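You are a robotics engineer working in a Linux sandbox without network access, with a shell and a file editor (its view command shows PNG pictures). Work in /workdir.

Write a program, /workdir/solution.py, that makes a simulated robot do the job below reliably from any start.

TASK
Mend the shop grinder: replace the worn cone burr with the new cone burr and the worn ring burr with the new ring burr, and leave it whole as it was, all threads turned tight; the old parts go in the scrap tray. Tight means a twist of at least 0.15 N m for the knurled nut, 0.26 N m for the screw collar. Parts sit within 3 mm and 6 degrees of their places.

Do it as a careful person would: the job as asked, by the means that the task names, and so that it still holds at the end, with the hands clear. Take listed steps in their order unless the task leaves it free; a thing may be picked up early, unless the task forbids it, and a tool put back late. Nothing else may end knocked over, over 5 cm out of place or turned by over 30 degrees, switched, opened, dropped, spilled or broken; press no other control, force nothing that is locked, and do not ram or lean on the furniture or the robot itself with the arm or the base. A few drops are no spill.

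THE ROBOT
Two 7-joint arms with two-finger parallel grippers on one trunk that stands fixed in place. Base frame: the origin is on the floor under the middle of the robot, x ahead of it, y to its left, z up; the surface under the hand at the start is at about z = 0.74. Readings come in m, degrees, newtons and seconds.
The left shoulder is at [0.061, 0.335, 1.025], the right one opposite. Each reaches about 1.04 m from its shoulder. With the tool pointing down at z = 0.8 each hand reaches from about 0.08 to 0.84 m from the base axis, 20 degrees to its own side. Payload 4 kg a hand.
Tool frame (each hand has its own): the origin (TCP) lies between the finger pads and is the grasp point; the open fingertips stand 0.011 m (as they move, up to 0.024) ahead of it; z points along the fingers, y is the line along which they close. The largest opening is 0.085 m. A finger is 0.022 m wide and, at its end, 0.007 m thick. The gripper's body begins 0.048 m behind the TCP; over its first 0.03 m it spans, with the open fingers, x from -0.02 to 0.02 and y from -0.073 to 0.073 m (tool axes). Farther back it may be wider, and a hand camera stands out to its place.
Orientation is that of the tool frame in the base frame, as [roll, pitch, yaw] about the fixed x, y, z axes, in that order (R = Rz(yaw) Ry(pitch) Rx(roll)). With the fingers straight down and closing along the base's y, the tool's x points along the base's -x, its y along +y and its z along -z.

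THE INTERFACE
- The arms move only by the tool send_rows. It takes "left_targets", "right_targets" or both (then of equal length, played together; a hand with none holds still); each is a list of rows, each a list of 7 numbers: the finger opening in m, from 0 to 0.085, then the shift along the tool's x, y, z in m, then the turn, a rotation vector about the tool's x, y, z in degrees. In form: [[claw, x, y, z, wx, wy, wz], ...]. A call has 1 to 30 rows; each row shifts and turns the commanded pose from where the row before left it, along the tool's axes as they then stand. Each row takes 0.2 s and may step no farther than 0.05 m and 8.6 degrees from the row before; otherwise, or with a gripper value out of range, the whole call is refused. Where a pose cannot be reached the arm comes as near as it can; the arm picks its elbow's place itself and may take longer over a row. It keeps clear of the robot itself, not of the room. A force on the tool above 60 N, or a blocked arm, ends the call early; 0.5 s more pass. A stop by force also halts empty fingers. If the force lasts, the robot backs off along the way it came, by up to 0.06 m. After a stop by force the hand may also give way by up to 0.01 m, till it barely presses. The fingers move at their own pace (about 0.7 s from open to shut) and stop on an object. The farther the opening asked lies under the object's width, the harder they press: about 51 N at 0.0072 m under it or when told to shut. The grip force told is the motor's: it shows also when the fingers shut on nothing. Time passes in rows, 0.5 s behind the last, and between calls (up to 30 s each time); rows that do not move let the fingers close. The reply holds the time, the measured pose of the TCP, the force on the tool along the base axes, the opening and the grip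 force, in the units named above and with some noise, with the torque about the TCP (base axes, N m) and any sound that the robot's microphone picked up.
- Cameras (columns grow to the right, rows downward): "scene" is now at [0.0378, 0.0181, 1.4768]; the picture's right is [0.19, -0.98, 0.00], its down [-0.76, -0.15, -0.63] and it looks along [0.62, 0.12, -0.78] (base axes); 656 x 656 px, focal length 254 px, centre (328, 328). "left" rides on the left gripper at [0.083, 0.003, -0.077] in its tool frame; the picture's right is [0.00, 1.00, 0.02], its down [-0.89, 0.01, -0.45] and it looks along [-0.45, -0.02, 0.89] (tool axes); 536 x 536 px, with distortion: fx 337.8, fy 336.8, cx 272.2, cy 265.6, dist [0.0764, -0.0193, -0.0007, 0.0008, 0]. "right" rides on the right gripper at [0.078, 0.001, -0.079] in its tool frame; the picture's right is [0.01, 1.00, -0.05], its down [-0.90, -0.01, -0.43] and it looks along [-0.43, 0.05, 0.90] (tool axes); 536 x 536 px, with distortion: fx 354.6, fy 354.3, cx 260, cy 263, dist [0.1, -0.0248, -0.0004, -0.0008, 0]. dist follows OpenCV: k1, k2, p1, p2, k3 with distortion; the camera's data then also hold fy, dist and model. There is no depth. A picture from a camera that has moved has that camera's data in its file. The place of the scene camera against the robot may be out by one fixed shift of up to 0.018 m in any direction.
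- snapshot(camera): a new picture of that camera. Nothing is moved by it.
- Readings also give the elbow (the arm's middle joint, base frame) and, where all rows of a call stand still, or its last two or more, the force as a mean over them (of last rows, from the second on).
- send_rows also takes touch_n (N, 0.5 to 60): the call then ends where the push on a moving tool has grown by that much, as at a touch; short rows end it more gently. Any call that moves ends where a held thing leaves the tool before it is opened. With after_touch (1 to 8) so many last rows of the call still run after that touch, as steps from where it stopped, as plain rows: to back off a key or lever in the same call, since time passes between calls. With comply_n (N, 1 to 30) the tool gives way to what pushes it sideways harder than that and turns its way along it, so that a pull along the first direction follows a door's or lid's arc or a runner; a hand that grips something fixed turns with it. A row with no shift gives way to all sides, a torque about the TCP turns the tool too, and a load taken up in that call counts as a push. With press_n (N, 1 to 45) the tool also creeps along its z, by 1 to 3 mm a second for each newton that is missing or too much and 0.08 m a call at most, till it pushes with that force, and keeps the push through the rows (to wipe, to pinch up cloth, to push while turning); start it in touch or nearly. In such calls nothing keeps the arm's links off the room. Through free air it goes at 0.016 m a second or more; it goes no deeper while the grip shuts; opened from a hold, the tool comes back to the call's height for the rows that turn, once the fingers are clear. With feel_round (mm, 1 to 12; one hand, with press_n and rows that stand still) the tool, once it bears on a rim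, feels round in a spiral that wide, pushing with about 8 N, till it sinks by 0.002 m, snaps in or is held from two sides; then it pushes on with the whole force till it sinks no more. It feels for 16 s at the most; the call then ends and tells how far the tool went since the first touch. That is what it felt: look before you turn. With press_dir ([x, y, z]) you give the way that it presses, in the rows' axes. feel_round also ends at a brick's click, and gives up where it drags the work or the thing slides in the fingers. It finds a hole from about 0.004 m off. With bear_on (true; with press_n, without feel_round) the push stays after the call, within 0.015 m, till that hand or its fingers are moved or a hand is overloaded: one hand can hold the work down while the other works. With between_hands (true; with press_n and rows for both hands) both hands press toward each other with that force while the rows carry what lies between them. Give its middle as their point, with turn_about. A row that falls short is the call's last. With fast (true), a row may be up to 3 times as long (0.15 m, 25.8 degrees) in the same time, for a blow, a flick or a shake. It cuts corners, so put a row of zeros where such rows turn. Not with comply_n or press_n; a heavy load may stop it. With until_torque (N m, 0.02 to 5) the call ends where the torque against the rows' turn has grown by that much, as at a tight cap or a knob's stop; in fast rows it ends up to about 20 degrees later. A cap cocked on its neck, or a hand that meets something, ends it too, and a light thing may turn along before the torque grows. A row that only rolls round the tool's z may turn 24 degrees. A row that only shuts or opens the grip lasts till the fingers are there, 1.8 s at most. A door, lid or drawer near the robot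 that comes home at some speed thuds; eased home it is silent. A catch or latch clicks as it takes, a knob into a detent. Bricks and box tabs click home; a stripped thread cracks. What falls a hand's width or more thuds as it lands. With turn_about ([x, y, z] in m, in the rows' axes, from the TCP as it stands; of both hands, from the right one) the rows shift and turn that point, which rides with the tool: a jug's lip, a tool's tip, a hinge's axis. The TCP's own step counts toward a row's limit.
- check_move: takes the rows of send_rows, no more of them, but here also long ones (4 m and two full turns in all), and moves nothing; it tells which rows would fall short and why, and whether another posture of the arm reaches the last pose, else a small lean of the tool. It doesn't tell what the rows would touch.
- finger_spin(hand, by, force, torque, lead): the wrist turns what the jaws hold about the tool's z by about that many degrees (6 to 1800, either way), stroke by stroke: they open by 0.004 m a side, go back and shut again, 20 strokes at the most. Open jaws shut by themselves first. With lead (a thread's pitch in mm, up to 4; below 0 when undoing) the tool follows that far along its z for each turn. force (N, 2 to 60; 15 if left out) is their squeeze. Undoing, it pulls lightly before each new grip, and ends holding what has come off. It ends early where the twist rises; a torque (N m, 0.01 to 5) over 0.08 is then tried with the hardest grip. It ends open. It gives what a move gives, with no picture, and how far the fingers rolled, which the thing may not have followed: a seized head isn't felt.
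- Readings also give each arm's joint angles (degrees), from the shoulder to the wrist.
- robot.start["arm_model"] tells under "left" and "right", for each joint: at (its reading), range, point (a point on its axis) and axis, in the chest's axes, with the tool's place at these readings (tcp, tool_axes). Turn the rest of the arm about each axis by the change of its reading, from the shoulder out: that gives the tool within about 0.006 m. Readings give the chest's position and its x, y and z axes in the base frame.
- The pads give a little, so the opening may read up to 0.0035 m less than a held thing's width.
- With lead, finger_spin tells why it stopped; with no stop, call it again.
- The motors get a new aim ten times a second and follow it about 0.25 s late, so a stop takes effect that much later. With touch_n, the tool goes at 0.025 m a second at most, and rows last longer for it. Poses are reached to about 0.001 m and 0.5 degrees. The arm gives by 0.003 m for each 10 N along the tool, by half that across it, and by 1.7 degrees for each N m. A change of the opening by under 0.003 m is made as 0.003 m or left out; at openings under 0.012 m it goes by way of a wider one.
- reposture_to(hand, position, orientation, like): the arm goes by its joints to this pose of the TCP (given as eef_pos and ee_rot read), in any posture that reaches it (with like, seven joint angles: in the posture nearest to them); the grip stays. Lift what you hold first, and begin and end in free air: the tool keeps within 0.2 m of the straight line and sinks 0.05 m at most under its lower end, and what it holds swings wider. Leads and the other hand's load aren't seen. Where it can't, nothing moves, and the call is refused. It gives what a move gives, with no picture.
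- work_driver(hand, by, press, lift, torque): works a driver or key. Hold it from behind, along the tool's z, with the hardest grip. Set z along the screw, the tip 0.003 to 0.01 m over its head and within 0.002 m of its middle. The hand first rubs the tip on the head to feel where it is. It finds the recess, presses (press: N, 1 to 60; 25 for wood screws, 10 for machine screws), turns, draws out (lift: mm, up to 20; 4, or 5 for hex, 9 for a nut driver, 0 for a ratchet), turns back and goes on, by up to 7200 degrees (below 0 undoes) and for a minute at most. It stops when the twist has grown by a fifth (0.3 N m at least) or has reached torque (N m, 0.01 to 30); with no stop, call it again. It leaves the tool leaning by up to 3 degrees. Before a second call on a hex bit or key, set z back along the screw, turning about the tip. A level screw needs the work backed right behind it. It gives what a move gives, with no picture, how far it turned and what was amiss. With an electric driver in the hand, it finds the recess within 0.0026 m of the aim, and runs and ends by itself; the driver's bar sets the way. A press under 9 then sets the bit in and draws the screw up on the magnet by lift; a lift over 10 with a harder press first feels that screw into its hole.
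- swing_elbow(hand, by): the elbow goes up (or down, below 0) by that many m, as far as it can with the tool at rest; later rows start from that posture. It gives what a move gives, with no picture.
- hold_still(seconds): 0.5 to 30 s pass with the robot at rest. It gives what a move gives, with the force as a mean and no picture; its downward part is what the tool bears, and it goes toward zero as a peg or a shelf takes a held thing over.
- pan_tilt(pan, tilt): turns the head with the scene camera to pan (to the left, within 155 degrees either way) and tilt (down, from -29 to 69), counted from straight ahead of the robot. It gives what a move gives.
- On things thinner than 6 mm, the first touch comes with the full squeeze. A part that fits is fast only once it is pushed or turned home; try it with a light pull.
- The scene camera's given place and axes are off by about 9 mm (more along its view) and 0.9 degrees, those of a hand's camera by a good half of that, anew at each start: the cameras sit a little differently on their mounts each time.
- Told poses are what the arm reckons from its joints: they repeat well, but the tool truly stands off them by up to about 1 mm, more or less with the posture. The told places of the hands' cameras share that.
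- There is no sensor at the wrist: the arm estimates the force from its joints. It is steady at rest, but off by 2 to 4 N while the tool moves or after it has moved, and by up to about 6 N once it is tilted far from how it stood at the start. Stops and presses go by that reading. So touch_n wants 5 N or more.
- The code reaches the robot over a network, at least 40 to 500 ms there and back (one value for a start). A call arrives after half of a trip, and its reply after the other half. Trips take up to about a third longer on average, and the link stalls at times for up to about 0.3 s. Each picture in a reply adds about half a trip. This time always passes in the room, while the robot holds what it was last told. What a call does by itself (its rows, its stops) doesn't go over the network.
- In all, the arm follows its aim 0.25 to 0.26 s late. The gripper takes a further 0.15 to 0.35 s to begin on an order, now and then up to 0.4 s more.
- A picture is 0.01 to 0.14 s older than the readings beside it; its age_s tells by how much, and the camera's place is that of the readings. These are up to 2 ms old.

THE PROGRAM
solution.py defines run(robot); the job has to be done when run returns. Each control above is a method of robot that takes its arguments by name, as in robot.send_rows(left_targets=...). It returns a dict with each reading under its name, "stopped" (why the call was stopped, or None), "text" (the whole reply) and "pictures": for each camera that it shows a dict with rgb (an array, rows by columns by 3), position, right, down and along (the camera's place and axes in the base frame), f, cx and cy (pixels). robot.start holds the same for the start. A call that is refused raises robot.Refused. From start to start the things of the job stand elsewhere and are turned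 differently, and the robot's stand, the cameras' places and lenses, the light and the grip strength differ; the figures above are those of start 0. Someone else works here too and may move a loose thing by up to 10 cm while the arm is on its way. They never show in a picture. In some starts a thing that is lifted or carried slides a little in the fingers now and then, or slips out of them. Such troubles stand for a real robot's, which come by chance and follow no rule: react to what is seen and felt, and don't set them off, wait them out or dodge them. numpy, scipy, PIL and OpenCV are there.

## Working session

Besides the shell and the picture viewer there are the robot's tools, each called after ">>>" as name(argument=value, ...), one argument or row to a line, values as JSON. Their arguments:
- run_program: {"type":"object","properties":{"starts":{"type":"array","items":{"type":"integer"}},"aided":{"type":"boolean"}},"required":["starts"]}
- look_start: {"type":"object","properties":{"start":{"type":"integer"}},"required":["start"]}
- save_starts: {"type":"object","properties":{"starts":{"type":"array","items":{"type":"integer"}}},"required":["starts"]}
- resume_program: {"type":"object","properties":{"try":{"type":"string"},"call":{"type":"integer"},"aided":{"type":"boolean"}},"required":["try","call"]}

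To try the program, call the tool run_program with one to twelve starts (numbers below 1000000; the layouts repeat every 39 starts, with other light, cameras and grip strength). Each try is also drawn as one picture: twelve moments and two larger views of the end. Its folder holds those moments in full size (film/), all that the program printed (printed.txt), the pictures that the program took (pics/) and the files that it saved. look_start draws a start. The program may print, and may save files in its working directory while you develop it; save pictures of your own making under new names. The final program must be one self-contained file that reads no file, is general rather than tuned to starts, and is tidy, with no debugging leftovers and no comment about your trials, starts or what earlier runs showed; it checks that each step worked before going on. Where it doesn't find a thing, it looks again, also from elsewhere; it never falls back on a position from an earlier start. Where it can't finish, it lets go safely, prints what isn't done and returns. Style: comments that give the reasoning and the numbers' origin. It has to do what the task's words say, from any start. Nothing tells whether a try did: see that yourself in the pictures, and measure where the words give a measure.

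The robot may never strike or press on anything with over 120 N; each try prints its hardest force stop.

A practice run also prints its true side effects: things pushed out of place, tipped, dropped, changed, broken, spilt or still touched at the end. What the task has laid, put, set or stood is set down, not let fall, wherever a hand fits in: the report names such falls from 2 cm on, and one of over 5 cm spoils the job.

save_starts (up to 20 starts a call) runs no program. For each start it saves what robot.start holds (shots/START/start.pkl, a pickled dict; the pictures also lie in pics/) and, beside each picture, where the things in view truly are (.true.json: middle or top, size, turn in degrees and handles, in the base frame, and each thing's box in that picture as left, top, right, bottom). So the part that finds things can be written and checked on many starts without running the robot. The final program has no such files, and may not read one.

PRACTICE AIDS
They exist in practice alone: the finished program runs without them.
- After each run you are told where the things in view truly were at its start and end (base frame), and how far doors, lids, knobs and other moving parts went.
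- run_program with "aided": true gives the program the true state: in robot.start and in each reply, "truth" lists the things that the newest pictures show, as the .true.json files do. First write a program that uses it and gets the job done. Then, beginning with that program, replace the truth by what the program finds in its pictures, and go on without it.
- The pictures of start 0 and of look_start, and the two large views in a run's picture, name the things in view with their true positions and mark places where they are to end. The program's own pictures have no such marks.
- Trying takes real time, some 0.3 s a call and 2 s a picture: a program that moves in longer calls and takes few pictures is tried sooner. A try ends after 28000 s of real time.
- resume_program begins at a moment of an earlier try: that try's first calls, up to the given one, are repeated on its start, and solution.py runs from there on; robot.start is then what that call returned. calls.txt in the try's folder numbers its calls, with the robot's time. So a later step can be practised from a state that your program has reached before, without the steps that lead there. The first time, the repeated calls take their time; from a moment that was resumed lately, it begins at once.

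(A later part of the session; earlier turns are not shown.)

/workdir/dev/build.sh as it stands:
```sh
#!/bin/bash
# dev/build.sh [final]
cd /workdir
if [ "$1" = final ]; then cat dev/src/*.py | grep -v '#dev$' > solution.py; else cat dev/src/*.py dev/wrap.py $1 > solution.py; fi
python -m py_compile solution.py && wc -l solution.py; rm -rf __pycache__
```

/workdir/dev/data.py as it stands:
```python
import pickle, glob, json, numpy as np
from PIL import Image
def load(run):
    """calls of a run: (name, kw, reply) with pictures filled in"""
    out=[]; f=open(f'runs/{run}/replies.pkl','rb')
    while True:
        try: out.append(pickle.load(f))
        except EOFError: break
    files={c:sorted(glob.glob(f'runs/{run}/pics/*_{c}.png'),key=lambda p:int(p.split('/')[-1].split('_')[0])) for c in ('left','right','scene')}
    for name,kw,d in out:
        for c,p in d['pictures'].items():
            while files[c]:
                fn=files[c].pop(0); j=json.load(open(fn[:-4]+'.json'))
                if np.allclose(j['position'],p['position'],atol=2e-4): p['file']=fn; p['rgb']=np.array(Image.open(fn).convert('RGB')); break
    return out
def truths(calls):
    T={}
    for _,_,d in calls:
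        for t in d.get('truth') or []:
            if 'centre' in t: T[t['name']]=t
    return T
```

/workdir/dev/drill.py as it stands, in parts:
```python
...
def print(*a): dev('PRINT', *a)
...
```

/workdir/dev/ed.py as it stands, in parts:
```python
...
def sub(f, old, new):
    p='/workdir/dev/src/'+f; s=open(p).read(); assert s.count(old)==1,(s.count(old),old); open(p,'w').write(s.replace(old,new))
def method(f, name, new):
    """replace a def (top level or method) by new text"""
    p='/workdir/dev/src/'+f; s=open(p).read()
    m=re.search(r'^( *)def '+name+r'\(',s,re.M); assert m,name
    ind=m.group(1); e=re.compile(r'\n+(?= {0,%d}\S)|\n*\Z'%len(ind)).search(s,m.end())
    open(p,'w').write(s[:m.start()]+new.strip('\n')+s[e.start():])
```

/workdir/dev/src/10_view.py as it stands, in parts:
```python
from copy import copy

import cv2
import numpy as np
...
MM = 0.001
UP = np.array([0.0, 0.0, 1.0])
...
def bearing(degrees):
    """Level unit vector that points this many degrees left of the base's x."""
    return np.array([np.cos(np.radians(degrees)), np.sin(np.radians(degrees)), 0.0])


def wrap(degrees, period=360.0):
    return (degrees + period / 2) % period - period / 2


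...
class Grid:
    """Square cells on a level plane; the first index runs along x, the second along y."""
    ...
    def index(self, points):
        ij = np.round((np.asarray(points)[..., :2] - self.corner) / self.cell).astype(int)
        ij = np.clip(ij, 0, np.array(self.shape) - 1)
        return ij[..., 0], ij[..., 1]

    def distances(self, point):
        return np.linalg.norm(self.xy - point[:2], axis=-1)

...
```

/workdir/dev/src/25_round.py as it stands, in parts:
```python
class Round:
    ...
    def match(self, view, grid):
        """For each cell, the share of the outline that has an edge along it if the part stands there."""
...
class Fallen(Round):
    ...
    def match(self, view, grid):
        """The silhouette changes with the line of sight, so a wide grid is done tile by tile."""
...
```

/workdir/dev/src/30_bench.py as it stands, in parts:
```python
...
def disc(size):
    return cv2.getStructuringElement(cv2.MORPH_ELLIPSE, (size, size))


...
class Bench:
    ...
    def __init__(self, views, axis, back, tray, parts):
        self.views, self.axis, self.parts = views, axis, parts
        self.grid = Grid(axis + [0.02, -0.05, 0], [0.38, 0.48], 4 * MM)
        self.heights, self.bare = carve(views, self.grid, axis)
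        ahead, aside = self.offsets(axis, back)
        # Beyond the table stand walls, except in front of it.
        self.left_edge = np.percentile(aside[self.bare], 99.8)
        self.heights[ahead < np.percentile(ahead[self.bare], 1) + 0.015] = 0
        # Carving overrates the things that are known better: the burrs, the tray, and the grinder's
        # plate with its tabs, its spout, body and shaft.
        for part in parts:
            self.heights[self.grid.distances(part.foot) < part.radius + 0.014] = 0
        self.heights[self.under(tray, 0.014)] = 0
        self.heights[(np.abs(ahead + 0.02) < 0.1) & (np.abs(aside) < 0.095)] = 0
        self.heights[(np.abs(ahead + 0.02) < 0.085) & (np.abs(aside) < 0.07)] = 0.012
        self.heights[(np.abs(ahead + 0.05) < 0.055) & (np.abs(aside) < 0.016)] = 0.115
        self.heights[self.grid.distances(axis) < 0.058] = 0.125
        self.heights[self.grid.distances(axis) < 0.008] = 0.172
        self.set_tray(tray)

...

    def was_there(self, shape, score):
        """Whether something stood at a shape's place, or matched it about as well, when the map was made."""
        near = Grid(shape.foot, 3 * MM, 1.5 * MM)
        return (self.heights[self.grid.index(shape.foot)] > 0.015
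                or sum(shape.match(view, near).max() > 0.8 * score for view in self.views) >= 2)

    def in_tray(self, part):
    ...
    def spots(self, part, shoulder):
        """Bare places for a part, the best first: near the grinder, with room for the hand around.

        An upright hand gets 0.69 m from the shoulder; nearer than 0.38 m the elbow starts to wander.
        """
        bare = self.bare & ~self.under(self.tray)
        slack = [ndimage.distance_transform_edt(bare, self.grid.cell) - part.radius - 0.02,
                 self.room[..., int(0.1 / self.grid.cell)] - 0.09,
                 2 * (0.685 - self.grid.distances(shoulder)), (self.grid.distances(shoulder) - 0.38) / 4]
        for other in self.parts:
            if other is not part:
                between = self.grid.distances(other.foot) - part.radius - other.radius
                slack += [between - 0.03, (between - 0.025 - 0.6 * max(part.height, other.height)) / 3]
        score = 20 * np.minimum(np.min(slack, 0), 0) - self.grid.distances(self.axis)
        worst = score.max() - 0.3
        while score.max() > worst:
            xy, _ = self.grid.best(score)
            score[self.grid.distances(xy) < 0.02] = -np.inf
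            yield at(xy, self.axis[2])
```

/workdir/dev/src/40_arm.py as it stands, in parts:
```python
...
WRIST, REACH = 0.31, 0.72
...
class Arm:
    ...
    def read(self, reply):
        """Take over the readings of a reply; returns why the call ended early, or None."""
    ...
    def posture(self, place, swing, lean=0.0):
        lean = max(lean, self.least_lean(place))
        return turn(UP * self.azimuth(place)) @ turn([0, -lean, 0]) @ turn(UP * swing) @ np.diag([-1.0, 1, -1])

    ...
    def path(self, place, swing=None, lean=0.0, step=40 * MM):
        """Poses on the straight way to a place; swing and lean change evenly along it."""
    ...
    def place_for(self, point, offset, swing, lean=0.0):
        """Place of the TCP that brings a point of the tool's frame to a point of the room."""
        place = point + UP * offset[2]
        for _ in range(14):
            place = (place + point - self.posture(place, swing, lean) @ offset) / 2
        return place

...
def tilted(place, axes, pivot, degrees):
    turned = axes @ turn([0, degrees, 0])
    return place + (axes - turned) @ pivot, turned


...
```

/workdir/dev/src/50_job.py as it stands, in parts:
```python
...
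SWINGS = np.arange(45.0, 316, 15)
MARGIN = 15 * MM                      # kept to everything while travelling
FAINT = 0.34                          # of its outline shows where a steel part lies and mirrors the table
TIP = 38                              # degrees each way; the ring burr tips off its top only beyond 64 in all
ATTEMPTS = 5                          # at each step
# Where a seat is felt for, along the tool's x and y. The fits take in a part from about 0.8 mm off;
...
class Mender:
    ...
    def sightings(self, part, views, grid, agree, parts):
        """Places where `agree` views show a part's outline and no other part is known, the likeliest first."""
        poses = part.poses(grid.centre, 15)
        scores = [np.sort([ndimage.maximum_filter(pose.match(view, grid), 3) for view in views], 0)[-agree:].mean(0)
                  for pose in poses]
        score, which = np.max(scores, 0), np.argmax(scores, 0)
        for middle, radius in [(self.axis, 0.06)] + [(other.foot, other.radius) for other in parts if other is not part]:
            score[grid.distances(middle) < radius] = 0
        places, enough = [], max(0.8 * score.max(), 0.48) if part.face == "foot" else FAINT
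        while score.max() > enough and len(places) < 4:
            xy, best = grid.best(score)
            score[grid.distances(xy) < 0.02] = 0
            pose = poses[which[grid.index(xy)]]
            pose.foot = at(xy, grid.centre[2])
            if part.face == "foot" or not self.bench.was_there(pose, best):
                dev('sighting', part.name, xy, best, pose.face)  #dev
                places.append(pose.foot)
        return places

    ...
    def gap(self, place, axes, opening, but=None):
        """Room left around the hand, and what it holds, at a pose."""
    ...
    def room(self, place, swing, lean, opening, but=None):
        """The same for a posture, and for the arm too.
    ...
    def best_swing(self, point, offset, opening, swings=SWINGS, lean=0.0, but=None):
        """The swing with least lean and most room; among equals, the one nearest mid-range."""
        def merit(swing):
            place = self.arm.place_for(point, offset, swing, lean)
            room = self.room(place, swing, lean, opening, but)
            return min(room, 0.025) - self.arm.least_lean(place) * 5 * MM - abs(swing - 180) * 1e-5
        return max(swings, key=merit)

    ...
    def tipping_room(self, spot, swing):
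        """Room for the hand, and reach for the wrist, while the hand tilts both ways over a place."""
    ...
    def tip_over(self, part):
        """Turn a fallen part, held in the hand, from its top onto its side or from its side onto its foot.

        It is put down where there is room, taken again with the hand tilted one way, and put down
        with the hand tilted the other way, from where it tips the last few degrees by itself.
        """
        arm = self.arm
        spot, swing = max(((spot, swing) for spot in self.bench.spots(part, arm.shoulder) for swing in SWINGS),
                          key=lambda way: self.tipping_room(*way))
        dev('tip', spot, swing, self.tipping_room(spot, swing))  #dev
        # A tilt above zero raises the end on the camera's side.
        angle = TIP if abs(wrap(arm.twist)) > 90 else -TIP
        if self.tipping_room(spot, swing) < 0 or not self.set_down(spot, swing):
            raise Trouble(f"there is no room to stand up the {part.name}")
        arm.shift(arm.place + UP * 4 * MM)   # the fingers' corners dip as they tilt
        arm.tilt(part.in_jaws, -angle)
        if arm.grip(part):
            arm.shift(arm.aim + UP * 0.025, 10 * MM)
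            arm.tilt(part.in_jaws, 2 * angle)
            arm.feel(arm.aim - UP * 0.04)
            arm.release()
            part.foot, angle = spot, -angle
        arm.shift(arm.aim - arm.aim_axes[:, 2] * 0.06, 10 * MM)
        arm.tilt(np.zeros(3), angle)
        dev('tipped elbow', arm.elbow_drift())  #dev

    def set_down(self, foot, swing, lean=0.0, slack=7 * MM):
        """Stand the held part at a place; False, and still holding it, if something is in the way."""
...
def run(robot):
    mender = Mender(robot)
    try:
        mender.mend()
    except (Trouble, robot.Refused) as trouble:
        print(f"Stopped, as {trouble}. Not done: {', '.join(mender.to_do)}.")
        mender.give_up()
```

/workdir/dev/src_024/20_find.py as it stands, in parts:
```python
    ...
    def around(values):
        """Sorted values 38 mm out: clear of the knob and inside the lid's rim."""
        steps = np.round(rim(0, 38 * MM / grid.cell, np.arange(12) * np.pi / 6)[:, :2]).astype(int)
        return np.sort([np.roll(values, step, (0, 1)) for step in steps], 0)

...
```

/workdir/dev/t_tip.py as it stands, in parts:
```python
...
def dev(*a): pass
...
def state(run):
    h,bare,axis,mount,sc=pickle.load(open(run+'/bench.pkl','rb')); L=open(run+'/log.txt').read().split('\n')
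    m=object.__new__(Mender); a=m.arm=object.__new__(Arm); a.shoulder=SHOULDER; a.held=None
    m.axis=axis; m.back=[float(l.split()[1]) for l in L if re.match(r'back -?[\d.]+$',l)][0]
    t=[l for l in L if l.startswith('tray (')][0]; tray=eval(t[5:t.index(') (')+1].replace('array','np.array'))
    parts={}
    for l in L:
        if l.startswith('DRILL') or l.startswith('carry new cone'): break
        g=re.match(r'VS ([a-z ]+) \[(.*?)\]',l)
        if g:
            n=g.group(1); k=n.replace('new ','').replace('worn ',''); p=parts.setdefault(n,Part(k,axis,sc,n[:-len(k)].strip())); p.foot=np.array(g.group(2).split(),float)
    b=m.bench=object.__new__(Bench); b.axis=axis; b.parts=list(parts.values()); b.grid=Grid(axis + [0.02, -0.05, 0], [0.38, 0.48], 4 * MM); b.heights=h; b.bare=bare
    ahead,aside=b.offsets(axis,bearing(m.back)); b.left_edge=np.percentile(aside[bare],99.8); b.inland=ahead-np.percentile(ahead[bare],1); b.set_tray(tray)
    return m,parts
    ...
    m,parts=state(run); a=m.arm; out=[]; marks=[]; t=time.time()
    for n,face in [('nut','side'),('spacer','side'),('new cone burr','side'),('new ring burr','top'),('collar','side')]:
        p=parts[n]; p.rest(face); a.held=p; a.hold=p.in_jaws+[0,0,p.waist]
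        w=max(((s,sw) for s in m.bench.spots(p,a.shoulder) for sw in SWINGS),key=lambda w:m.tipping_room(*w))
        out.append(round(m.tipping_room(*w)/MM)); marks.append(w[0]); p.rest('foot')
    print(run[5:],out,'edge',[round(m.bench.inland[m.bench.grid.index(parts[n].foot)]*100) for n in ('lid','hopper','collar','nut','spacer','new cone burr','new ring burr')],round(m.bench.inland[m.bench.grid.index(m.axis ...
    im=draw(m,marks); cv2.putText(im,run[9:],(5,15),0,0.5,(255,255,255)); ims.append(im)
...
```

```bash
cd /workdir && cat dev/ed.py && cat > /tmp/e1.py <<'E'
import sys; sys.path.insert(0,'dev')
from ed import *
sub('30_bench','''        # Beyond the table stand walls, except in front of it.
        self.left_edge = np.percentile(aside[self.bare], 99.8)
        self.heights[ahead < np.percentile(ahead[self.bare], 1) + 0.015] = 0
''','''        # Beyond the table stand walls, except in front of it. Its legs are as grey as its top, but slim.
        top = ndimage.binary_opening(self.bare, disc(11))
        self.left_edge = np.percentile(aside[top], 99.8)
        self.inland = ahead - np.percentile(ahead[top], 1)
        self.heights[self.inland < 0.015] = 0
''')
sub('30_bench','''    def was_there(self, shape, score):
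        """Whether something stood at a shape's place, or matched it about as well, when the map was made."""
        near = Grid(shape.foot, 3 * MM, 1.5 * MM)
        return (self.heights[self.grid.index(shape.foot)] > 0.015
                or sum(shape.match(view, near).max() > 0.8 * score for view in self.views) >= 2)
''','''    def is_new(self, shape, score):
        """Whether a shape is on the table, where nothing stood or matched it about as well when the map was made."""
        cell, near = self.grid.index(shape.foot), Grid(shape.foot, 3 * MM, 1.5 * MM)
        return (self.inland[cell] > 0 and self.heights[cell] < 0.015
                and sum(shape.match(view, near).max() > 0.8 * score for view in self.views) < 2)
''')
sub('50_job','not self.bench.was_there(pose, best)','self.bench.is_new(pose, best)')
sub('30_bench','''the best first: near the grinder, with room for the hand around.
''','''the best first: near the grinder, back from the edge, with room for the hand.
''')
sub('30_bench','''        score = 20 * np.minimum(np.min(slack, 0), 0) - self.grid.distances(self.axis)
''','''        score = (20 * np.minimum(np.min(slack, 0), 0) + 2 * np.minimum(self.inland - 0.11, 0)
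                 - self.grid.distances(self.axis))
''')
method('50_job','tipping_room','''    def tipping_room(self, spot, swing, tip):
        """Room for the hand and the elbow, and reach for the wrist, while the hand tilts both ways over a place."""
        arm, part = self.arm, self.arm.held
        upright = arm.place_for(spot, arm.hold, swing)
        rooms = [MARGIN]
        for angle in (-tip, 0, tip):
            place, axes = tilted(upright, arm.posture(upright, swing), part.in_jaws, angle)
            wrist = place - WRIST * axes[:, 2]
            far = np.linalg.norm(wrist - arm.shoulder)
            # The elbow runs up to 12 cm ahead of a wrist that goes sideways.
            elbow = ((wrist + arm.shoulder) / 2 - self.axis) @ bearing(self.back + 90) + 0.12
            rooms += [self.gap(place, axes, part.opening), (far - 0.3) / 6, (REACH - far) / 3,
                      (self.bench.left_edge - 0.07 - elbow) / 3]
        return min(rooms)
''')
sub('50_job','''        spot, swing = max(((spot, swing) for spot in self.bench.spots(part, arm.shoulder) for swing in SWINGS),
                          key=lambda way: self.tipping_room(*way))
        dev('tip', spot, swing, self.tipping_room(spot, swing))  #dev
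        # A tilt above zero raises the end on the camera's side.
        angle = TIP if abs(wrap(arm.twist)) > 90 else -TIP
        if self.tipping_room(spot, swing) < 0 or not self.set_down(spot, swing):
''','''        ways = product(self.bench.spots(part, arm.shoulder), SWINGS, TIPS[part.face])
        spot, swing, tip = max(ways, key=lambda way: self.tipping_room(*way) + way[2] * MM)
        dev('tip', spot, swing, tip, self.tipping_room(spot, swing, tip))  #dev
        # A tilt above zero raises the end on the camera's side.
        angle = tip if abs(wrap(arm.twist)) > 90 else -tip
        if self.tipping_room(spot, swing, tip) < 0 or not self.set_down(spot, swing):
''')
sub('50_job','''TIP = 38                              # degrees each way; the ring burr tips off its top only beyond 64 in all
''','''# Degrees each way. From its side any part tips over beyond 45 in all; from its top the ring burr needs 64.
TIPS = {"side": (38, 29), "top": (38,)}
''')
sub('10_view','from copy import copy\n','from copy import copy\nfrom itertools import product\n')
E
python /tmp/e1.py && python - <<'E'
import re
s=open('/workdir/dev/t_tip.py').read()
s=s.replace("b.left_edge=np.percentile(aside[bare],99.8); b.inland=ahead-np.percentile(ahead[bare],1);","top=ndimage.binary_opening(bare,disc(11)); b.left_edge=np.percentile(aside[top],99.8); b.inland=ahead-np.percentile(ahead[top],1); h[b.inland<0.015]=0;")
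s=s.replace("""    for n,face in [""","""    rooms=[]
    for n in ('lid','hopper','collar','nut','spacer'): parts[n].foot=m.axis+UP*parts[n].seat
    for n in ('lid','hopper','collar','nut','spacer'):
        p=parts[n]; a.held=p; a.hold=p.in_jaws+[0,0,p.waist]; done=False
        for wanted in (12*MM,0):
            for k,s in enumerate(m.bench.spots(p,a.shoulder)):
                sw=m.best_swing(s,a.hold,p.opening); r=m.room(a.place_for(s,a.hold,sw),sw,0,p.opening)
                if r>wanted: p.foot=s; rooms.append(round(r/MM)); done=True; break
            if done: break
        else: rooms.append(None)
    for n,face in [""")
s=s.replace("w=max(((s,sw) for s in m.bench.spots(p,a.shoulder) for sw in SWINGS),key=lambda w:m.tipping_room(*w))","w=max(product(m.bench.spots(p,a.shoulder),SWINGS,TIPS[face]),key=lambda w:m.tipping_room(*w)+w[2]*MM)")
s=s.replace("out.append(round(m.tipping_room(*w)/MM))","out.append(f'{w[2]}:{round(m.tipping_room(*w)/MM)}')").replace("print(run[5:],out,","print(run[9:],round(m.bench.left_edge,3),rooms,*out,")
open('/workdir/dev/t_tip.py','w').write(s)
E
python dev/t_tip.py 024 027
```

```text
import re
def sub(f, old, new):
    p='/workdir/dev/src/'+f; s=open(p).read(); assert s.count(old)==1,(s.count(old),old); open(p,'w').write(s.replace(old,new))
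def method(f, name, new):
    """replace a def (top level or method) by new text"""
    p='/workdir/dev/src/'+f; s=open(p).read()
    m=re.search(r'^( *)def '+name+r'\(',s,re.M); assert m,name
    ind=m.group(1); e=re.compile(r'\n+(?= {0,%d}\S)|\n*\Z'%len(ind)).search(s,m.end())
    open(p,'w').write(s[:m.start()]+new.strip('\n')+s[e.start():])
024_start54 [6, 7, 5, 10, 3] edge [11, 32, 37, 4, 22, 28, 28] 19 5.5
024_start55 [5, 9, 9, 8, 15] edge [25, 34, 6, 6, 20, 15, 23] 19 4.1
024_start56 [8, 8, 8, 5, -3] edge [14, 6, 25, 5, 6, 13, 19] 19 3.3
024_start57 [15, 15, 15, 15, 15] edge [12, 26, 6, 32, 5, 14, 14] 19 4.8
024_start58 [9, 8, 9, 4, 12] edge [11, 13, 4, 3, 17, 13, 24] 19 3.8
024_start59 [-3, -4, 2, -11, 7] edge [12, 7, 4, 3, 20, 4, 20] 19 3.7
024_start60 [-14, -8, -14, -12, -16] edge [17, 23, 14, 11, 12, 35, 12] 24 2.5
024_start61 [15, 15, 15, 13, 15] edge [9, 33, 5, 24, 20, 17, 11] 19 4.6
024_start63 [8, 9, 5, 0, 8] edge [14, 7, 4, 3, 3, 23, 17] 19 3.2
024_start65 [7, 7, 7, 0, -2] edge [8, 5, 17, 18, 23, 21, 15] 19 2.1
024_start66 [11, 10, 11, 3, 15] edge [11, 30, 5, 5, 16, 10, 18] 19 5.9
024_start69 [5, 8, 4, 4, 4] edge [13, 18, 33, 9, 4, 29, 4] 19 4.8
027_start32 [15, 15, 15, 15, 15] edge [32, 34, 15, 13, 19, 12, 22] 19 5.4
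027_start33 [4, 3, 3, 3, 1] edge [12, 7, 24, 4, 9, 17, 26] 19 5.4
027_start35 [15, 15, 15, 12, 9] edge [15, 20, 5, 5, 4, 7, 30] 19 3.1
027_start36 [15, 15, 15, 15, 15] edge [14, 41, 5, 19, 24, 13, 25] 19 5.9Traceback (most recent call last):
  File "/tmp/e1.py", line 3, in <module>
    sub('30_bench','''        # Beyond the table stand walls, except in front of it.
    ~~~^^^^^^^^^^^^^^^^^^^^^^^^^^^^^^^^^^^^^^^^^^^^^^^^^^^^^^^^^^^^^^^^^^^^^^^^^^^^^
            self.left_edge = np.percentile(aside[self.bare], 99.8)
            ^^^^^^^^^^^^^^^^^^^^^^^^^^^^^^^^^^^^^^^^^^^^^^^^^^^^^^
    ...<5 lines>...
            self.heights[self.inland < 0.015] = 0
            ^^^^^^^^^^^^^^^^^^^^^^^^^^^^^^^^^^^^^
    ''')
    ^^^^
  File "/workdir/dev/ed.py", line 3, in sub
    p='/workdir/dev/src/'+f; s=open(p).read(); assert s.count(old)==1,(s.count(old),old); open(p,'w').write(s.replace(old,new))
                               ~~~~^^^
FileNotFoundError: [Errno 2] No such file or directory: '/workdir/dev/src/30_bench'
```

```bash
cd /workdir && sed -i "s#p='/workdir/dev/src/'+f;#p='/workdir/dev/src/'+f.removesuffix('.py')+'.py';#" dev/ed.py && python /tmp/e1.py && python - <<'E'
import re
s=open('/workdir/dev/t_tip.py').read()
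s=s.replace("b.left_edge=np.percentile(aside[bare],99.8); b.inland=ahead-np.percentile(ahead[bare],1);","top=ndimage.binary_opening(bare,disc(11)); b.left_edge=np.percentile(aside[top],99.8); b.inland=ahead-np.percentile(ahead[top],1); h[b.inland<0.015]=0;")
s=s.replace("""    for n,face in [""","""    rooms=[]
    for n in ('lid','hopper','collar','nut','spacer'): parts[n].foot=m.axis+UP*parts[n].seat
    for n in ('lid','hopper','collar','nut','spacer'):
        p=parts[n]; a.held=p; a.hold=p.in_jaws+[0,0,p.waist]; done=False
        for wanted in (12*MM,0):
            for k,s in enumerate(m.bench.spots(p,a.shoulder)):
                sw=m.best_swing(s,a.hold,p.opening); r=m.room(a.place_for(s,a.hold,sw),sw,0,p.opening)
                if r>wanted: p.foot=s; rooms.append(round(r/MM)); done=True; break
            if done: break
        else: rooms.append(None)
    for n,face in [""")
s=s.replace("w=max(((s,sw) for s in m.bench.spots(p,a.shoulder) for sw in SWINGS),key=lambda w:m.tipping_room(*w))","w=max(product(m.bench.spots(p,a.shoulder),SWINGS,TIPS[face]),key=lambda w:m.tipping_room(*w)+w[2]*MM)")
s=s.replace("out.append(round(m.tipping_room(*w)/MM))","out.append(f'{w[2]}:{round(m.tipping_room(*w)/MM)}')").replace("print(run[5:],out,","print(run[9:],round(m.bench.left_edge,3),rooms,*out,")
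open('/workdir/dev/t_tip.py','w').write(s)
E
python dev/t_tip.py 024 027
```

```text
start54 0.331 [52, 24, 25, 25, 22] 38:15 38:15 38:15 38:15 38:12 edge [15, 32, 36, 25, 7, 27, 28] 19 9.3
start55 0.33 [31, 20, 25, 24, 27] 38:6 29:13 38:6 38:8 38:15 edge [25, 33, 6, 20, 7, 15, 23] 19 6.1
start56 0.333 [32, 24, 29, 18, 21] 38:8 38:9 38:9 38:9 29:4 edge [13, 8, 25, 8, 6, 12, 19] 19 5.8
start57 0.329 [48, 24, 24, 26, 25] 38:15 38:15 38:15 38:15 38:15 edge [12, 26, 31, 11, 8, 14, 14] 19 8.3
start58 0.33 [34, 29, 23, 17, 29] 38:2 38:2 38:0 38:4 38:12 edge [12, 13, 4, 18, 4, 13, 24] 19 6.2
start59 0.332 [52, 28, 15, 16, 24] 29:8 29:8 29:8 38:-4 38:-4 edge [12, 7, 20, 20, 5, 4, 20] 19 7.4
start60 0.332 [40, 13, 23, 23, 27] 38:15 38:15 38:15 38:15 38:-1 edge [13, 19, 4, 5, 8, 31, 8] 19 7.1
start61 0.331 [40, 24, 28, 26, 22] 38:15 38:15 38:15 38:15 38:-8 edge [13, 33, 26, 9, 19, 17, 11] 19 7.3
start63 0.331 [32, 37, 26, 16, 13] 38:5 38:5 38:7 38:7 29:14 edge [14, 7, 4, 10, 18, 23, 17] 19 5.9
start65 0.331 [25, 2, 22, 15, 18] 38:11 38:10 38:8 38:11 38:3 edge [8, 13, 24, 17, 28, 21, 15] 19 4.5
start66 0.33 [40, 22, 18, 28, 18] 38:15 38:15 38:15 38:15 38:15 edge [12, 30, 37, 10, 16, 10, 18] 19 9.4
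start69 0.334 [42, 25, 26, 32, 17] 38:6 38:8 38:6 38:3 38:-1 edge [13, 18, 32, 9, 30, 29, 4] 19 8.0
start32 0.329 [26, 36, 25, 28, 28] 38:15 38:15 38:15 38:15 38:7 edge [32, 35, 15, 13, 19, 12, 22] 19 10.0
start33 0.33 [48, 36, 31, 15, 15] 38:3 38:3 38:3 38:7 38:-2 edge [12, 8, 24, 21, 9, 17, 26] 19 8.7
start35 0.333 [33, 16, 17, 25, 23] 38:15 38:15 38:15 38:12 38:-3 edge [14, 19, 5, 5, 6, 7, 30] 19 7.6
start36 0.331 [28, 27, 40, 24, 14] 38:15 38:15 38:15 38:15 38:15 edge [14, 42, 20, 8, 18, 13, 25] 19 11.4
```

```bash
cd /workdir && cat > /tmp/e1.py <<'E'
import sys; sys.path.insert(0,'dev')
from ed import *
sub('50_job','''        ways = product(self.bench.spots(part, arm.shoulder), SWINGS, TIPS[part.face])
        spot, swing, tip = max(ways, key=lambda way: self.tipping_room(*way) + way[2] * MM)
        dev('tip', spot, swing, tip, self.tipping_room(spot, swing, tip))  #dev
''','''        ways = [(self.tipping_room(*way), *way)
                for way in product(self.bench.spots(part, arm.shoulder), SWINGS, TIPS[part.face])]
        room, spot, swing, tip = max(ways, key=lambda way: (way[0] > 0, way[0] + way[3] * MM))
        dev('tip', spot, swing, tip, room)  #dev
''')
sub('50_job','if self.tipping_room(spot, swing, tip) < 0 or not','if room < 0 or not')
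E
python /tmp/e1.py && dev/build.sh && cat dev/sum.py
```

```text
1619 solution.py
import sys,glob,re,numpy as np,collections
def nums(s): return [float(x) for x in re.findall(r'-?\d+\.?\d*(?:e-?\d+)?',s)]
G=collections.defaultdict(list)
for r in sorted(sum([glob.glob(f'runs/{a}*') for a in sys.argv[1:]],[])):
    out=[]; el=[]; rep=0
    for l in open(r+'/log.txt'):
        m=re.match(r'(grip|set|seat|top|pick|inspect) ([a-z ]+)',l); n=nums(l)
        if m:
            name=''.join(w[:3] if w not in('new','worn') else w[0] for w in m.group(2).split() if w!='burr')
            if m.group(1)=='seat': out.append(f"{name if not (n[0] or n[1]) else ''}{n[-1]:+.1f}")
            elif m.group(1)=='inspect': G['inspect',name].append(n[0] if name=='dz' else max(n[1:]))
            else: G[m.group(1),name].append(n[-1]*(1000 if m.group(1)=='pick' else 1))
        elif l.startswith('lined'): G['lined',''].append(np.hypot(n[1],n[2]))
        elif l.startswith('carry'): el.append(n[-1])
        elif ' repo ' in l: rep+=1
        if l.startswith('refused') or 'leant' in l or 'out of reach' in l or 'sound' in l: out.append('!!'+l.split()[0]+' '+l.strip()[-70:])
    print(r[5:],f'elbow {min(el,default=0):.2f} {max(el,default=0):.2f} x{rep}',' '.join(out)[:400])
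for k in ('grip','set','top','pick','inspect','lined'):
    print(k,'; '.join(f"{n} "+'/'.join(f'{x:.2g}' for x in np.percentile(v,[0,10,50,90,100])) for (a,n),v in G.items() if a==k))
```

>>> run_program(
  starts=[46,47,51,96,71,72,74,75,76,57,41,42],
  aided=true,
)

```text
start 46: the program ran to its end; ended at 1519 s after 774 calls; force stops 0; side effects: none; picture: runs/028_start46/film.png
truly, at the start (base frame, m): new cone burr middle [0.527, 0.114, 0.742], turned -162.0 degrees; new ring burr middle [0.643, 0.053, 0.741], turned -28.0 degrees; bean hopper middle [0.598, 0.255, 0.932], turned -85.0 degrees; hopper lid middle [0.598, 0.255, 0.986], turned -85.0 degrees; screw collar middle [0.598, 0.255, 0.872], turned 94.0 degrees; scrap tray top [0.672, 0.469, 0.734], turned -83.0 degrees; outlet gate middle [0.486, -0.143, 0.775], turned -134.0 degrees; washing-up liquid middle [0.465, 0.414, 0.826], turned -46.0 degrees
truly, at the end (base frame, m): bean hopper middle [0.598, 0.255, 0.932], turned -87.0 degrees; hopper lid middle [0.598, 0.255, 0.985], turned -84.0 degrees; screw collar middle [0.598, 0.255, 0.872], turned 169.0 degrees; worn cone burr middle [0.678, 0.433, 0.746], turned 8.0 degrees; worn ring burr middle [0.671, 0.49, 0.745], turned -32.0 degrees; scrap tray top [0.672, 0.469, 0.734], turned -83.0 degrees; white bush middle [0.611, -0.075, 0.743], turned -74.0 degrees; leaflet middle [0.885, 0.072, 0.864], turned -80.0 degrees

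start 47: the program ran to its end; ended at 1573 s after 792 calls; force stops 0; side effects: none; picture: runs/028_start47/film.png
truly, at the start (base frame, m): new cone burr middle [0.531, 0.066, 0.752], turned -159.0 degrees; new ring burr middle [0.669, 0.114, 0.751], turned -75.0 degrees; bean hopper middle [0.583, 0.258, 0.941], turned -81.0 degrees; hopper lid middle [0.583, 0.258, 0.995], turned -81.0 degrees; screw collar middle [0.583, 0.258, 0.882], turned 138.0 degrees; scrap tray top [0.662, 0.458, 0.744], turned -98.0 degrees; washing-up liquid middle [0.452, 0.408, 0.835], turned -120.0 degrees; outlet gate middle [0.553, -0.07, 0.784], turned -56.0 degrees; slotted block middle [0.553, -0.07, 0.752], turned -56.0 degrees; scrap tray middle [0.662, 0.458, 0.755], turned -98.0 degrees
truly, at the end (base frame, m): bean hopper middle [0.583, 0.258, 0.941], turned -80.0 degrees; hopper lid middle [0.583, 0.258, 0.994], turned -81.0 degrees; screw collar middle [0.583, 0.258, 0.881], turned 24.0 degrees; worn cone burr middle [0.658, 0.422, 0.756], turned 7.0 degrees; worn ring burr middle [0.666, 0.478, 0.755], turned -29.0 degrees; scrap tray top [0.662, 0.458, 0.744], turned -98.0 degrees; outlet gate middle [0.553, -0.07, 0.784], turned -56.0 degrees; leaflet middle [0.842, 0.183, 0.868], turned -87.0 degrees; slotted block middle [0.553, -0.07, 0.752], turned -56.0 degrees

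start 51: the program ran to its end; ended at 1537 s after 813 calls; force stops 0; side effects: none; picture: runs/028_start51/film.png
truly, at the start (base frame, m): new cone burr middle [0.697, -0.009, 0.76], turned -155.0 degrees; new ring burr middle [0.492, -0.026, 0.759], turned 3.0 degrees; bean hopper middle [0.596, 0.125, 0.951], turned -97.0 degrees; hopper lid middle [0.596, 0.125, 1.005], turned -97.0 degrees; screw collar middle [0.596, 0.125, 0.891], turned 140.0 degrees; scrap tray top [0.729, 0.292, 0.752], turned -114.0 degrees; outlet gate middle [0.406, -0.206, 0.789], turned -103.0 degrees
truly, at the end (base frame, m): bean hopper middle [0.596, 0.125, 0.95], turned -98.0 degrees; hopper lid middle [0.596, 0.125, 1.004], turned -96.0 degrees; screw collar middle [0.596, 0.125, 0.89], turned 67.0 degrees; worn cone burr middle [0.715, 0.26, 0.764], turned 38.0 degrees; worn ring burr middle [0.737, 0.312, 0.763], turned -62.0 degrees; scrap tray top [0.729, 0.292, 0.752], turned -114.0 degrees; outlet gate middle [0.406, -0.206, 0.789], turned -103.0 degrees

start 96: the program ran to its end; ended at 1043 s after 596 calls; force stops 0; side effects: none; picture: runs/028_start96/film.png
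truly, at the start (base frame, m): new cone burr middle [0.531, 0.007, 0.744], turned 113.0 degrees; new ring burr middle [0.526, -0.098, 0.743], turned -51.0 degrees; bean hopper middle [0.584, 0.2, 0.945], turned -92.0 degrees; hopper lid middle [0.584, 0.2, 1.002], turned -92.0 degrees; screw collar middle [0.584, 0.2, 0.882], turned -92.0 degrees; scrap tray top [0.697, 0.408, 0.735], turned -103.0 degrees; outlet gate middle [0.508, -0.175, 0.773], turned -87.0 degrees; slotted block middle [0.508, -0.175, 0.742], turned -87.0 degrees; white bush middle [0.589, -0.165, 0.744], turned -85.0 degrees
truly, at the end (base frame, m): new cone burr middle [0.531, 0.007, 0.744], turned 113.0 degrees; new ring burr middle [0.526, -0.098, 0.743], turned -51.0 degrees; spacer ring middle [0.584, 0.2, 0.885], turned -92.0 degrees; bean hopper middle [0.648, 0.059, 0.778], turned 113.0 degrees; finger guard middle [0.647, 0.059, 0.777], turned 113.0 degrees; hopper lid middle [0.545, 0.386, 0.748], turned -72.0 degrees; knurled nut middle [0.588, -0.153, 0.741], turned 28.0 degrees; screw collar middle [0.713, 0.269, 0.757], turned -53.0 degrees; worn cone burr middle [0.584, 0.2, 0.868], turned -92.0 degrees; worn ring burr middle [0.703, 0.428, 0.747], turned -40.0 degrees; scrap tray top [0.697, 0.408, 0.735], turned -103.0 degrees
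Beginning this step anew, as the nut slipped out of the fingers.
Beginning this step anew, as the nut is not to be found.
Beginning this step anew, as the nut slipped out of the fingers.
Beginning this step anew, as the nut slipped out of the fingers.
Beginning this step anew, as the nut slipped out of the fingers.
Stopped, as the nut gave trouble 5 times. Not done: take off the nut, take off the spacer, take off the worn cone burr, fit the new cone burr, fit the spacer, fit the nut, fit the new ring burr, fit the collar, fit the hopper, fit the lid.

start 71: the program ran to its end; ended at 1554 s after 830 calls; force stops 0; side effects: none; picture: runs/028_start71/film.png
truly, at the start (base frame, m): new cone burr middle [0.467, 0.025, 0.751], turned -141.0 degrees; new ring burr middle [0.569, 0.029, 0.75], turned 54.0 degrees; bean hopper middle [0.504, 0.232, 0.945], turned -82.0 degrees; hopper lid middle [0.504, 0.232, 1.0], turned -82.0 degrees; screw collar middle [0.504, 0.232, 0.884], turned -82.0 degrees; scrap tray top [0.573, 0.467, 0.743], turned -90.0 degrees; outlet gate middle [0.442, -0.089, 0.78], turned -64.0 degrees; slotted block middle [0.442, -0.089, 0.75], turned -64.0 degrees
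truly, at the end (base frame, m): bean hopper middle [0.504, 0.233, 0.945], turned -83.0 degrees; hopper lid middle [0.504, 0.233, 1.0], turned -82.0 degrees; screw collar middle [0.504, 0.232, 0.884], turned 7.0 degrees; worn cone burr middle [0.573, 0.431, 0.755], turned 78.0 degrees; worn ring burr middle [0.573, 0.487, 0.754], turned -112.0 degrees; scrap tray top [0.573, 0.467, 0.743], turned -90.0 degrees; outlet gate middle [0.442, -0.089, 0.78], turned -64.0 degrees; star knob middle [0.614, -0.078, 0.755], turned -78.0 degrees; slotted block middle [0.442, -0.089, 0.75], turned -64.0 degrees; washing-up liquid middle [0.681, 0.285, 0.834], turned -78.0 degrees

start 72: the program ran to its end; ended at 1534 s after 814 calls; force stops 0; side effects: none; picture: runs/028_start72/film.png
truly, at the start (base frame, m): new cone burr middle [0.535, 0.129, 0.76], turned -25.0 degrees; new ring burr middle [0.634, 0.131, 0.759], turned 150.0 degrees; bean hopper middle [0.538, 0.251, 0.952], turned -82.0 degrees; hopper lid middle [0.538, 0.251, 1.006], turned -82.0 degrees; screw collar middle [0.538, 0.251, 0.891], turned -82.0 degrees; scrap tray top [0.623, 0.45, 0.752], turned -77.0 degrees; chaff brush middle [0.422, 0.401, 0.848], turned 84.0 degrees; outlet gate middle [0.512, -0.113, 0.79], turned -113.0 degrees; slotted block middle [0.512, -0.113, 0.759], turned -113.0 degrees; white bush middle [0.596, -0.104, 0.761], turned -48.0 degrees
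truly, at the end (base frame, m): bean hopper middle [0.538, 0.251, 0.952], turned -83.0 degrees; hopper lid middle [0.538, 0.251, 1.006], turned -82.0 degrees; screw collar middle [0.538, 0.251, 0.891], turned 66.0 degrees; worn cone burr middle [0.63, 0.415, 0.764], turned 56.0 degrees; worn ring burr middle [0.619, 0.47, 0.763], turned -13.0 degrees; scrap tray top [0.623, 0.45, 0.752], turned -77.0 degrees; outlet gate middle [0.512, -0.113, 0.79], turned -113.0 degrees

start 74: the program ran to its end; ended at 1635 s after 794 calls; force stops 0; side effects: none; picture: runs/028_start74/film.png
truly, at the start (base frame, m): new cone burr middle [0.535, 0.033, 0.753], turned 14.0 degrees; new ring burr middle [0.766, 0.089, 0.752], turned 137.0 degrees; bean hopper middle [0.658, 0.115, 0.944], turned -93.0 degrees; hopper lid middle [0.658, 0.115, 0.998], turned -93.0 degrees; screw collar middle [0.658, 0.115, 0.883], turned -93.0 degrees; scrap tray top [0.768, 0.284, 0.745], turned -79.0 degrees; chaff brush middle [0.594, -0.094, 0.841], turned -17.0 degrees; outlet gate middle [0.52, -0.226, 0.783], turned -42.0 degrees; slotted block middle [0.52, -0.226, 0.752], turned -42.0 degrees
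truly, at the end (base frame, m): bean hopper middle [0.658, 0.115, 0.944], turned -94.0 degrees; hopper lid middle [0.658, 0.115, 0.998], turned -93.0 degrees; screw collar middle [0.658, 0.115, 0.883], turned -73.0 degrees; worn cone burr middle [0.776, 0.248, 0.757], turned -95.0 degrees; worn ring burr middle [0.765, 0.304, 0.756], turned -120.0 degrees; scrap tray top [0.768, 0.284, 0.745], turned -79.0 degrees; chaff brush middle [0.594, -0.094, 0.841], turned -17.0 degrees; outlet gate middle [0.52, -0.226, 0.783], turned -42.0 degrees

start 75: the program ran to its end; ended at 1515 s after 791 calls; force stops 0; side effects: none; picture: runs/028_start75/film.png
truly, at the start (base frame, m): new cone burr middle [0.477, 0.089, 0.754], turned 44.0 degrees; new ring burr middle [0.595, 0.145, 0.753], turned -85.0 degrees; bean hopper middle [0.507, 0.256, 0.956], turned -78.0 degrees; hopper lid middle [0.507, 0.256, 1.012], turned -78.0 degrees; screw collar middle [0.507, 0.256, 0.892], turned -78.0 degrees; scrap tray top [0.553, 0.444, 0.745], turned -82.0 degrees; outlet gate middle [0.525, -0.108, 0.783], turned -43.0 degrees; chaff brush middle [0.633, 0.015, 0.841], turned 40.0 degrees; slotted block middle [0.525, -0.108, 0.753], turned -43.0 degrees; white bush middle [0.593, -0.066, 0.754], turned -60.0 degrees; star knob middle [0.652, -0.068, 0.757], turned -24.0 degrees
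truly, at the end (base frame, m): bean hopper middle [0.507, 0.256, 0.956], turned -78.0 degrees; hopper lid middle [0.506, 0.256, 1.012], turned -78.0 degrees; screw collar middle [0.507, 0.256, 0.892], turned 86.0 degrees; worn cone burr middle [0.559, 0.409, 0.758], turned -119.0 degrees; worn ring burr middle [0.551, 0.465, 0.757], turned -23.0 degrees; scrap tray top [0.553, 0.444, 0.745], turned -82.0 degrees; chaff brush middle [0.633, 0.015, 0.841], turned 40.0 degrees; outlet gate middle [0.525, -0.108, 0.783], turned -43.0 degrees; white bush middle [0.593, -0.066, 0.754], turned -60.0 degrees

start 76: the program ran to its end; ended at 1975 s after 915 calls; force stops 0; side effects: none; picture: runs/028_start76/film.png
truly, at the start (base frame, m): new cone burr middle [0.61, 0.014, 0.747], turned -113.0 degrees; new ring burr middle [0.564, 0.2, 0.746], turned 152.0 degrees; bean hopper middle [0.578, 0.341, 0.938], turned -78.0 degrees; hopper lid middle [0.578, 0.341, 0.992], turned -78.0 degrees; screw collar middle [0.578, 0.341, 0.877], turned -78.0 degrees; scrap tray top [0.638, 0.546, 0.738], turned -83.0 degrees; chaff brush middle [0.43, 0.442, 0.835], turned 17.0 degrees; outlet gate middle [0.526, -0.048, 0.775], turned -39.0 degrees; slotted block middle [0.526, -0.048, 0.746], turned -39.0 degrees
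truly, at the end (base frame, m): bean hopper middle [0.578, 0.341, 0.938], turned -78.0 degrees; hopper lid middle [0.578, 0.341, 0.992], turned -77.0 degrees; screw collar middle [0.578, 0.341, 0.877], turned 52.0 degrees; worn cone burr middle [0.644, 0.51, 0.751], turned 104.0 degrees; worn ring burr middle [0.636, 0.567, 0.75], turned -26.0 degrees; scrap tray top [0.638, 0.546, 0.738], turned -83.0 degrees; outlet gate middle [0.526, -0.048, 0.775], turned -39.0 degrees

start 57: the program ran to its end; ended at 1635 s after 808 calls; force stops 0; side effects: none; picture: runs/028_start57/film.png
truly, at the start (base frame, m): new cone burr middle [0.531, 0.007, 0.744], turned 113.0 degrees; new ring burr middle [0.526, -0.098, 0.743], turned -51.0 degrees; bean hopper middle [0.584, 0.2, 0.945], turned -92.0 degrees; hopper lid middle [0.584, 0.2, 1.002], turned -92.0 degrees; screw collar middle [0.584, 0.2, 0.882], turned -92.0 degrees; scrap tray top [0.697, 0.408, 0.735], turned -103.0 degrees
truly, at the end (base frame, m): bean hopper middle [0.584, 0.2, 0.945], turned -90.0 degrees; hopper lid middle [0.584, 0.2, 1.002], turned -94.0 degrees; screw collar middle [0.584, 0.2, 0.882], turned -94.0 degrees; worn cone burr middle [0.689, 0.373, 0.748], turned 46.0 degrees; worn ring burr middle [0.703, 0.427, 0.747], turned -39.0 degrees; scrap tray top [0.697, 0.408, 0.735], turned -103.0 degrees; outlet gate middle [0.508, -0.175, 0.773], turned -87.0 degrees; leaflet middle [0.841, -0.026, 0.874], turned -85.0 degrees
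Beginning this step anew, as the collar slipped out of the fingers.

start 41: the program ran to its end; ended at 1734 s after 807 calls; force stops 0; side effects: none; picture: runs/028_start41/film.png
truly, at the start (base frame, m): new cone burr middle [0.564, -0.045, 0.749], turned 107.0 degrees; new ring burr middle [0.476, -0.049, 0.748], turned 18.0 degrees; bean hopper middle [0.547, 0.223, 0.937], turned -85.0 degrees; hopper lid middle [0.547, 0.223, 0.989], turned -85.0 degrees; screw collar middle [0.547, 0.223, 0.877], turned -85.0 degrees; scrap tray top [0.637, 0.403, 0.741], turned -91.0 degrees; outlet gate middle [0.48, -0.139, 0.778], turned -58.0 degrees; slotted block middle [0.48, -0.139, 0.748], turned -58.0 degrees; white bush middle [0.556, -0.107, 0.751], turned -58.0 degrees
truly, at the end (base frame, m): bean hopper middle [0.548, 0.223, 0.937], turned -84.0 degrees; hopper lid middle [0.547, 0.223, 0.989], turned -85.0 degrees; screw collar middle [0.547, 0.223, 0.877], turned -21.0 degrees; worn cone burr middle [0.636, 0.367, 0.753], turned 7.0 degrees; worn ring burr middle [0.638, 0.425, 0.752], turned -32.0 degrees; scrap tray top [0.637, 0.403, 0.741], turned -91.0 degrees; outlet gate middle [0.48, -0.139, 0.778], turned -58.0 degrees; white bush middle [0.556, -0.107, 0.751], turned -58.0 degrees

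start 42: the program ran to its end; ended at 1227 s after 758 calls; force stops 0; side effects: none; picture: runs/028_start42/film.png
truly, at the start (base frame, m): new cone burr middle [0.492, -0.152, 0.756], turned 113.0 degrees; new ring burr middle [0.394, 0.142, 0.755], turned -97.0 degrees; bean hopper middle [0.525, 0.176, 0.953], turned -89.0 degrees; hopper lid middle [0.525, 0.176, 1.009], turned -89.0 degrees; screw collar middle [0.525, 0.176, 0.891], turned -89.0 degrees; scrap tray top [0.624, 0.391, 0.748], turned -103.0 degrees; outlet gate middle [0.398, -0.144, 0.788], turned -47.0 degrees; slotted block middle [0.398, -0.144, 0.756], turned -47.0 degrees; tumbler middle [0.597, -0.104, 0.79], turned -110.0 degrees
truly, at the end (base frame, m): new cone burr middle [0.492, -0.152, 0.756], turned 113.0 degrees; new ring burr middle [0.394, 0.142, 0.755], turned -97.0 degrees; spacer ring middle [0.673, 0.178, 0.748], turned 51.0 degrees; bean hopper middle [0.46, 0.326, 0.79], turned -71.0 degrees; finger guard middle [0.46, 0.326, 0.789], turned -71.0 degrees; hopper lid middle [0.525, -0.011, 0.76], turned -77.0 degrees; knurled nut middle [0.657, 0.241, 0.753], turned -91.0 degrees; screw collar middle [0.637, 0.082, 0.769], turned -93.0 degrees; worn cone burr middle [0.618, 0.357, 0.761], turned -39.0 degrees; worn ring burr middle [0.631, 0.413, 0.76], turned -33.0 degrees; scrap tray top [0.624, 0.391, 0.748], turned -103.0 degrees; tumbler middle [0.597, -0.104, 0.79], turned -110.0 degrees; leaflet middle [0.847, 0.046, 0.882], turned -104.0 degrees; outlet gate middle [0.398, -0.144, 0.788], turned -47.0 degrees; white bush middle [0.545, -0.192, 0.757], turned -120.0 degrees; star knob middle [0.662, -0.191, 0.759], turned -133.0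 degrees
Beginning this step anew, as the new cone burr is not to be found.
Beginning this step anew, as the new cone burr is not to be found.
Beginning this step anew, as the new cone burr is not to be found.
Beginning this step anew, as the new cone burr is not to be found.
Beginning this step anew, as the new cone burr is not to be found.
Stopped, as the new cone burr gave trouble 5 times. Not done: fit the new cone burr, fit the spacer, fit the nut, fit the new ring burr, fit the collar, fit the hopper, fit the lid.
```

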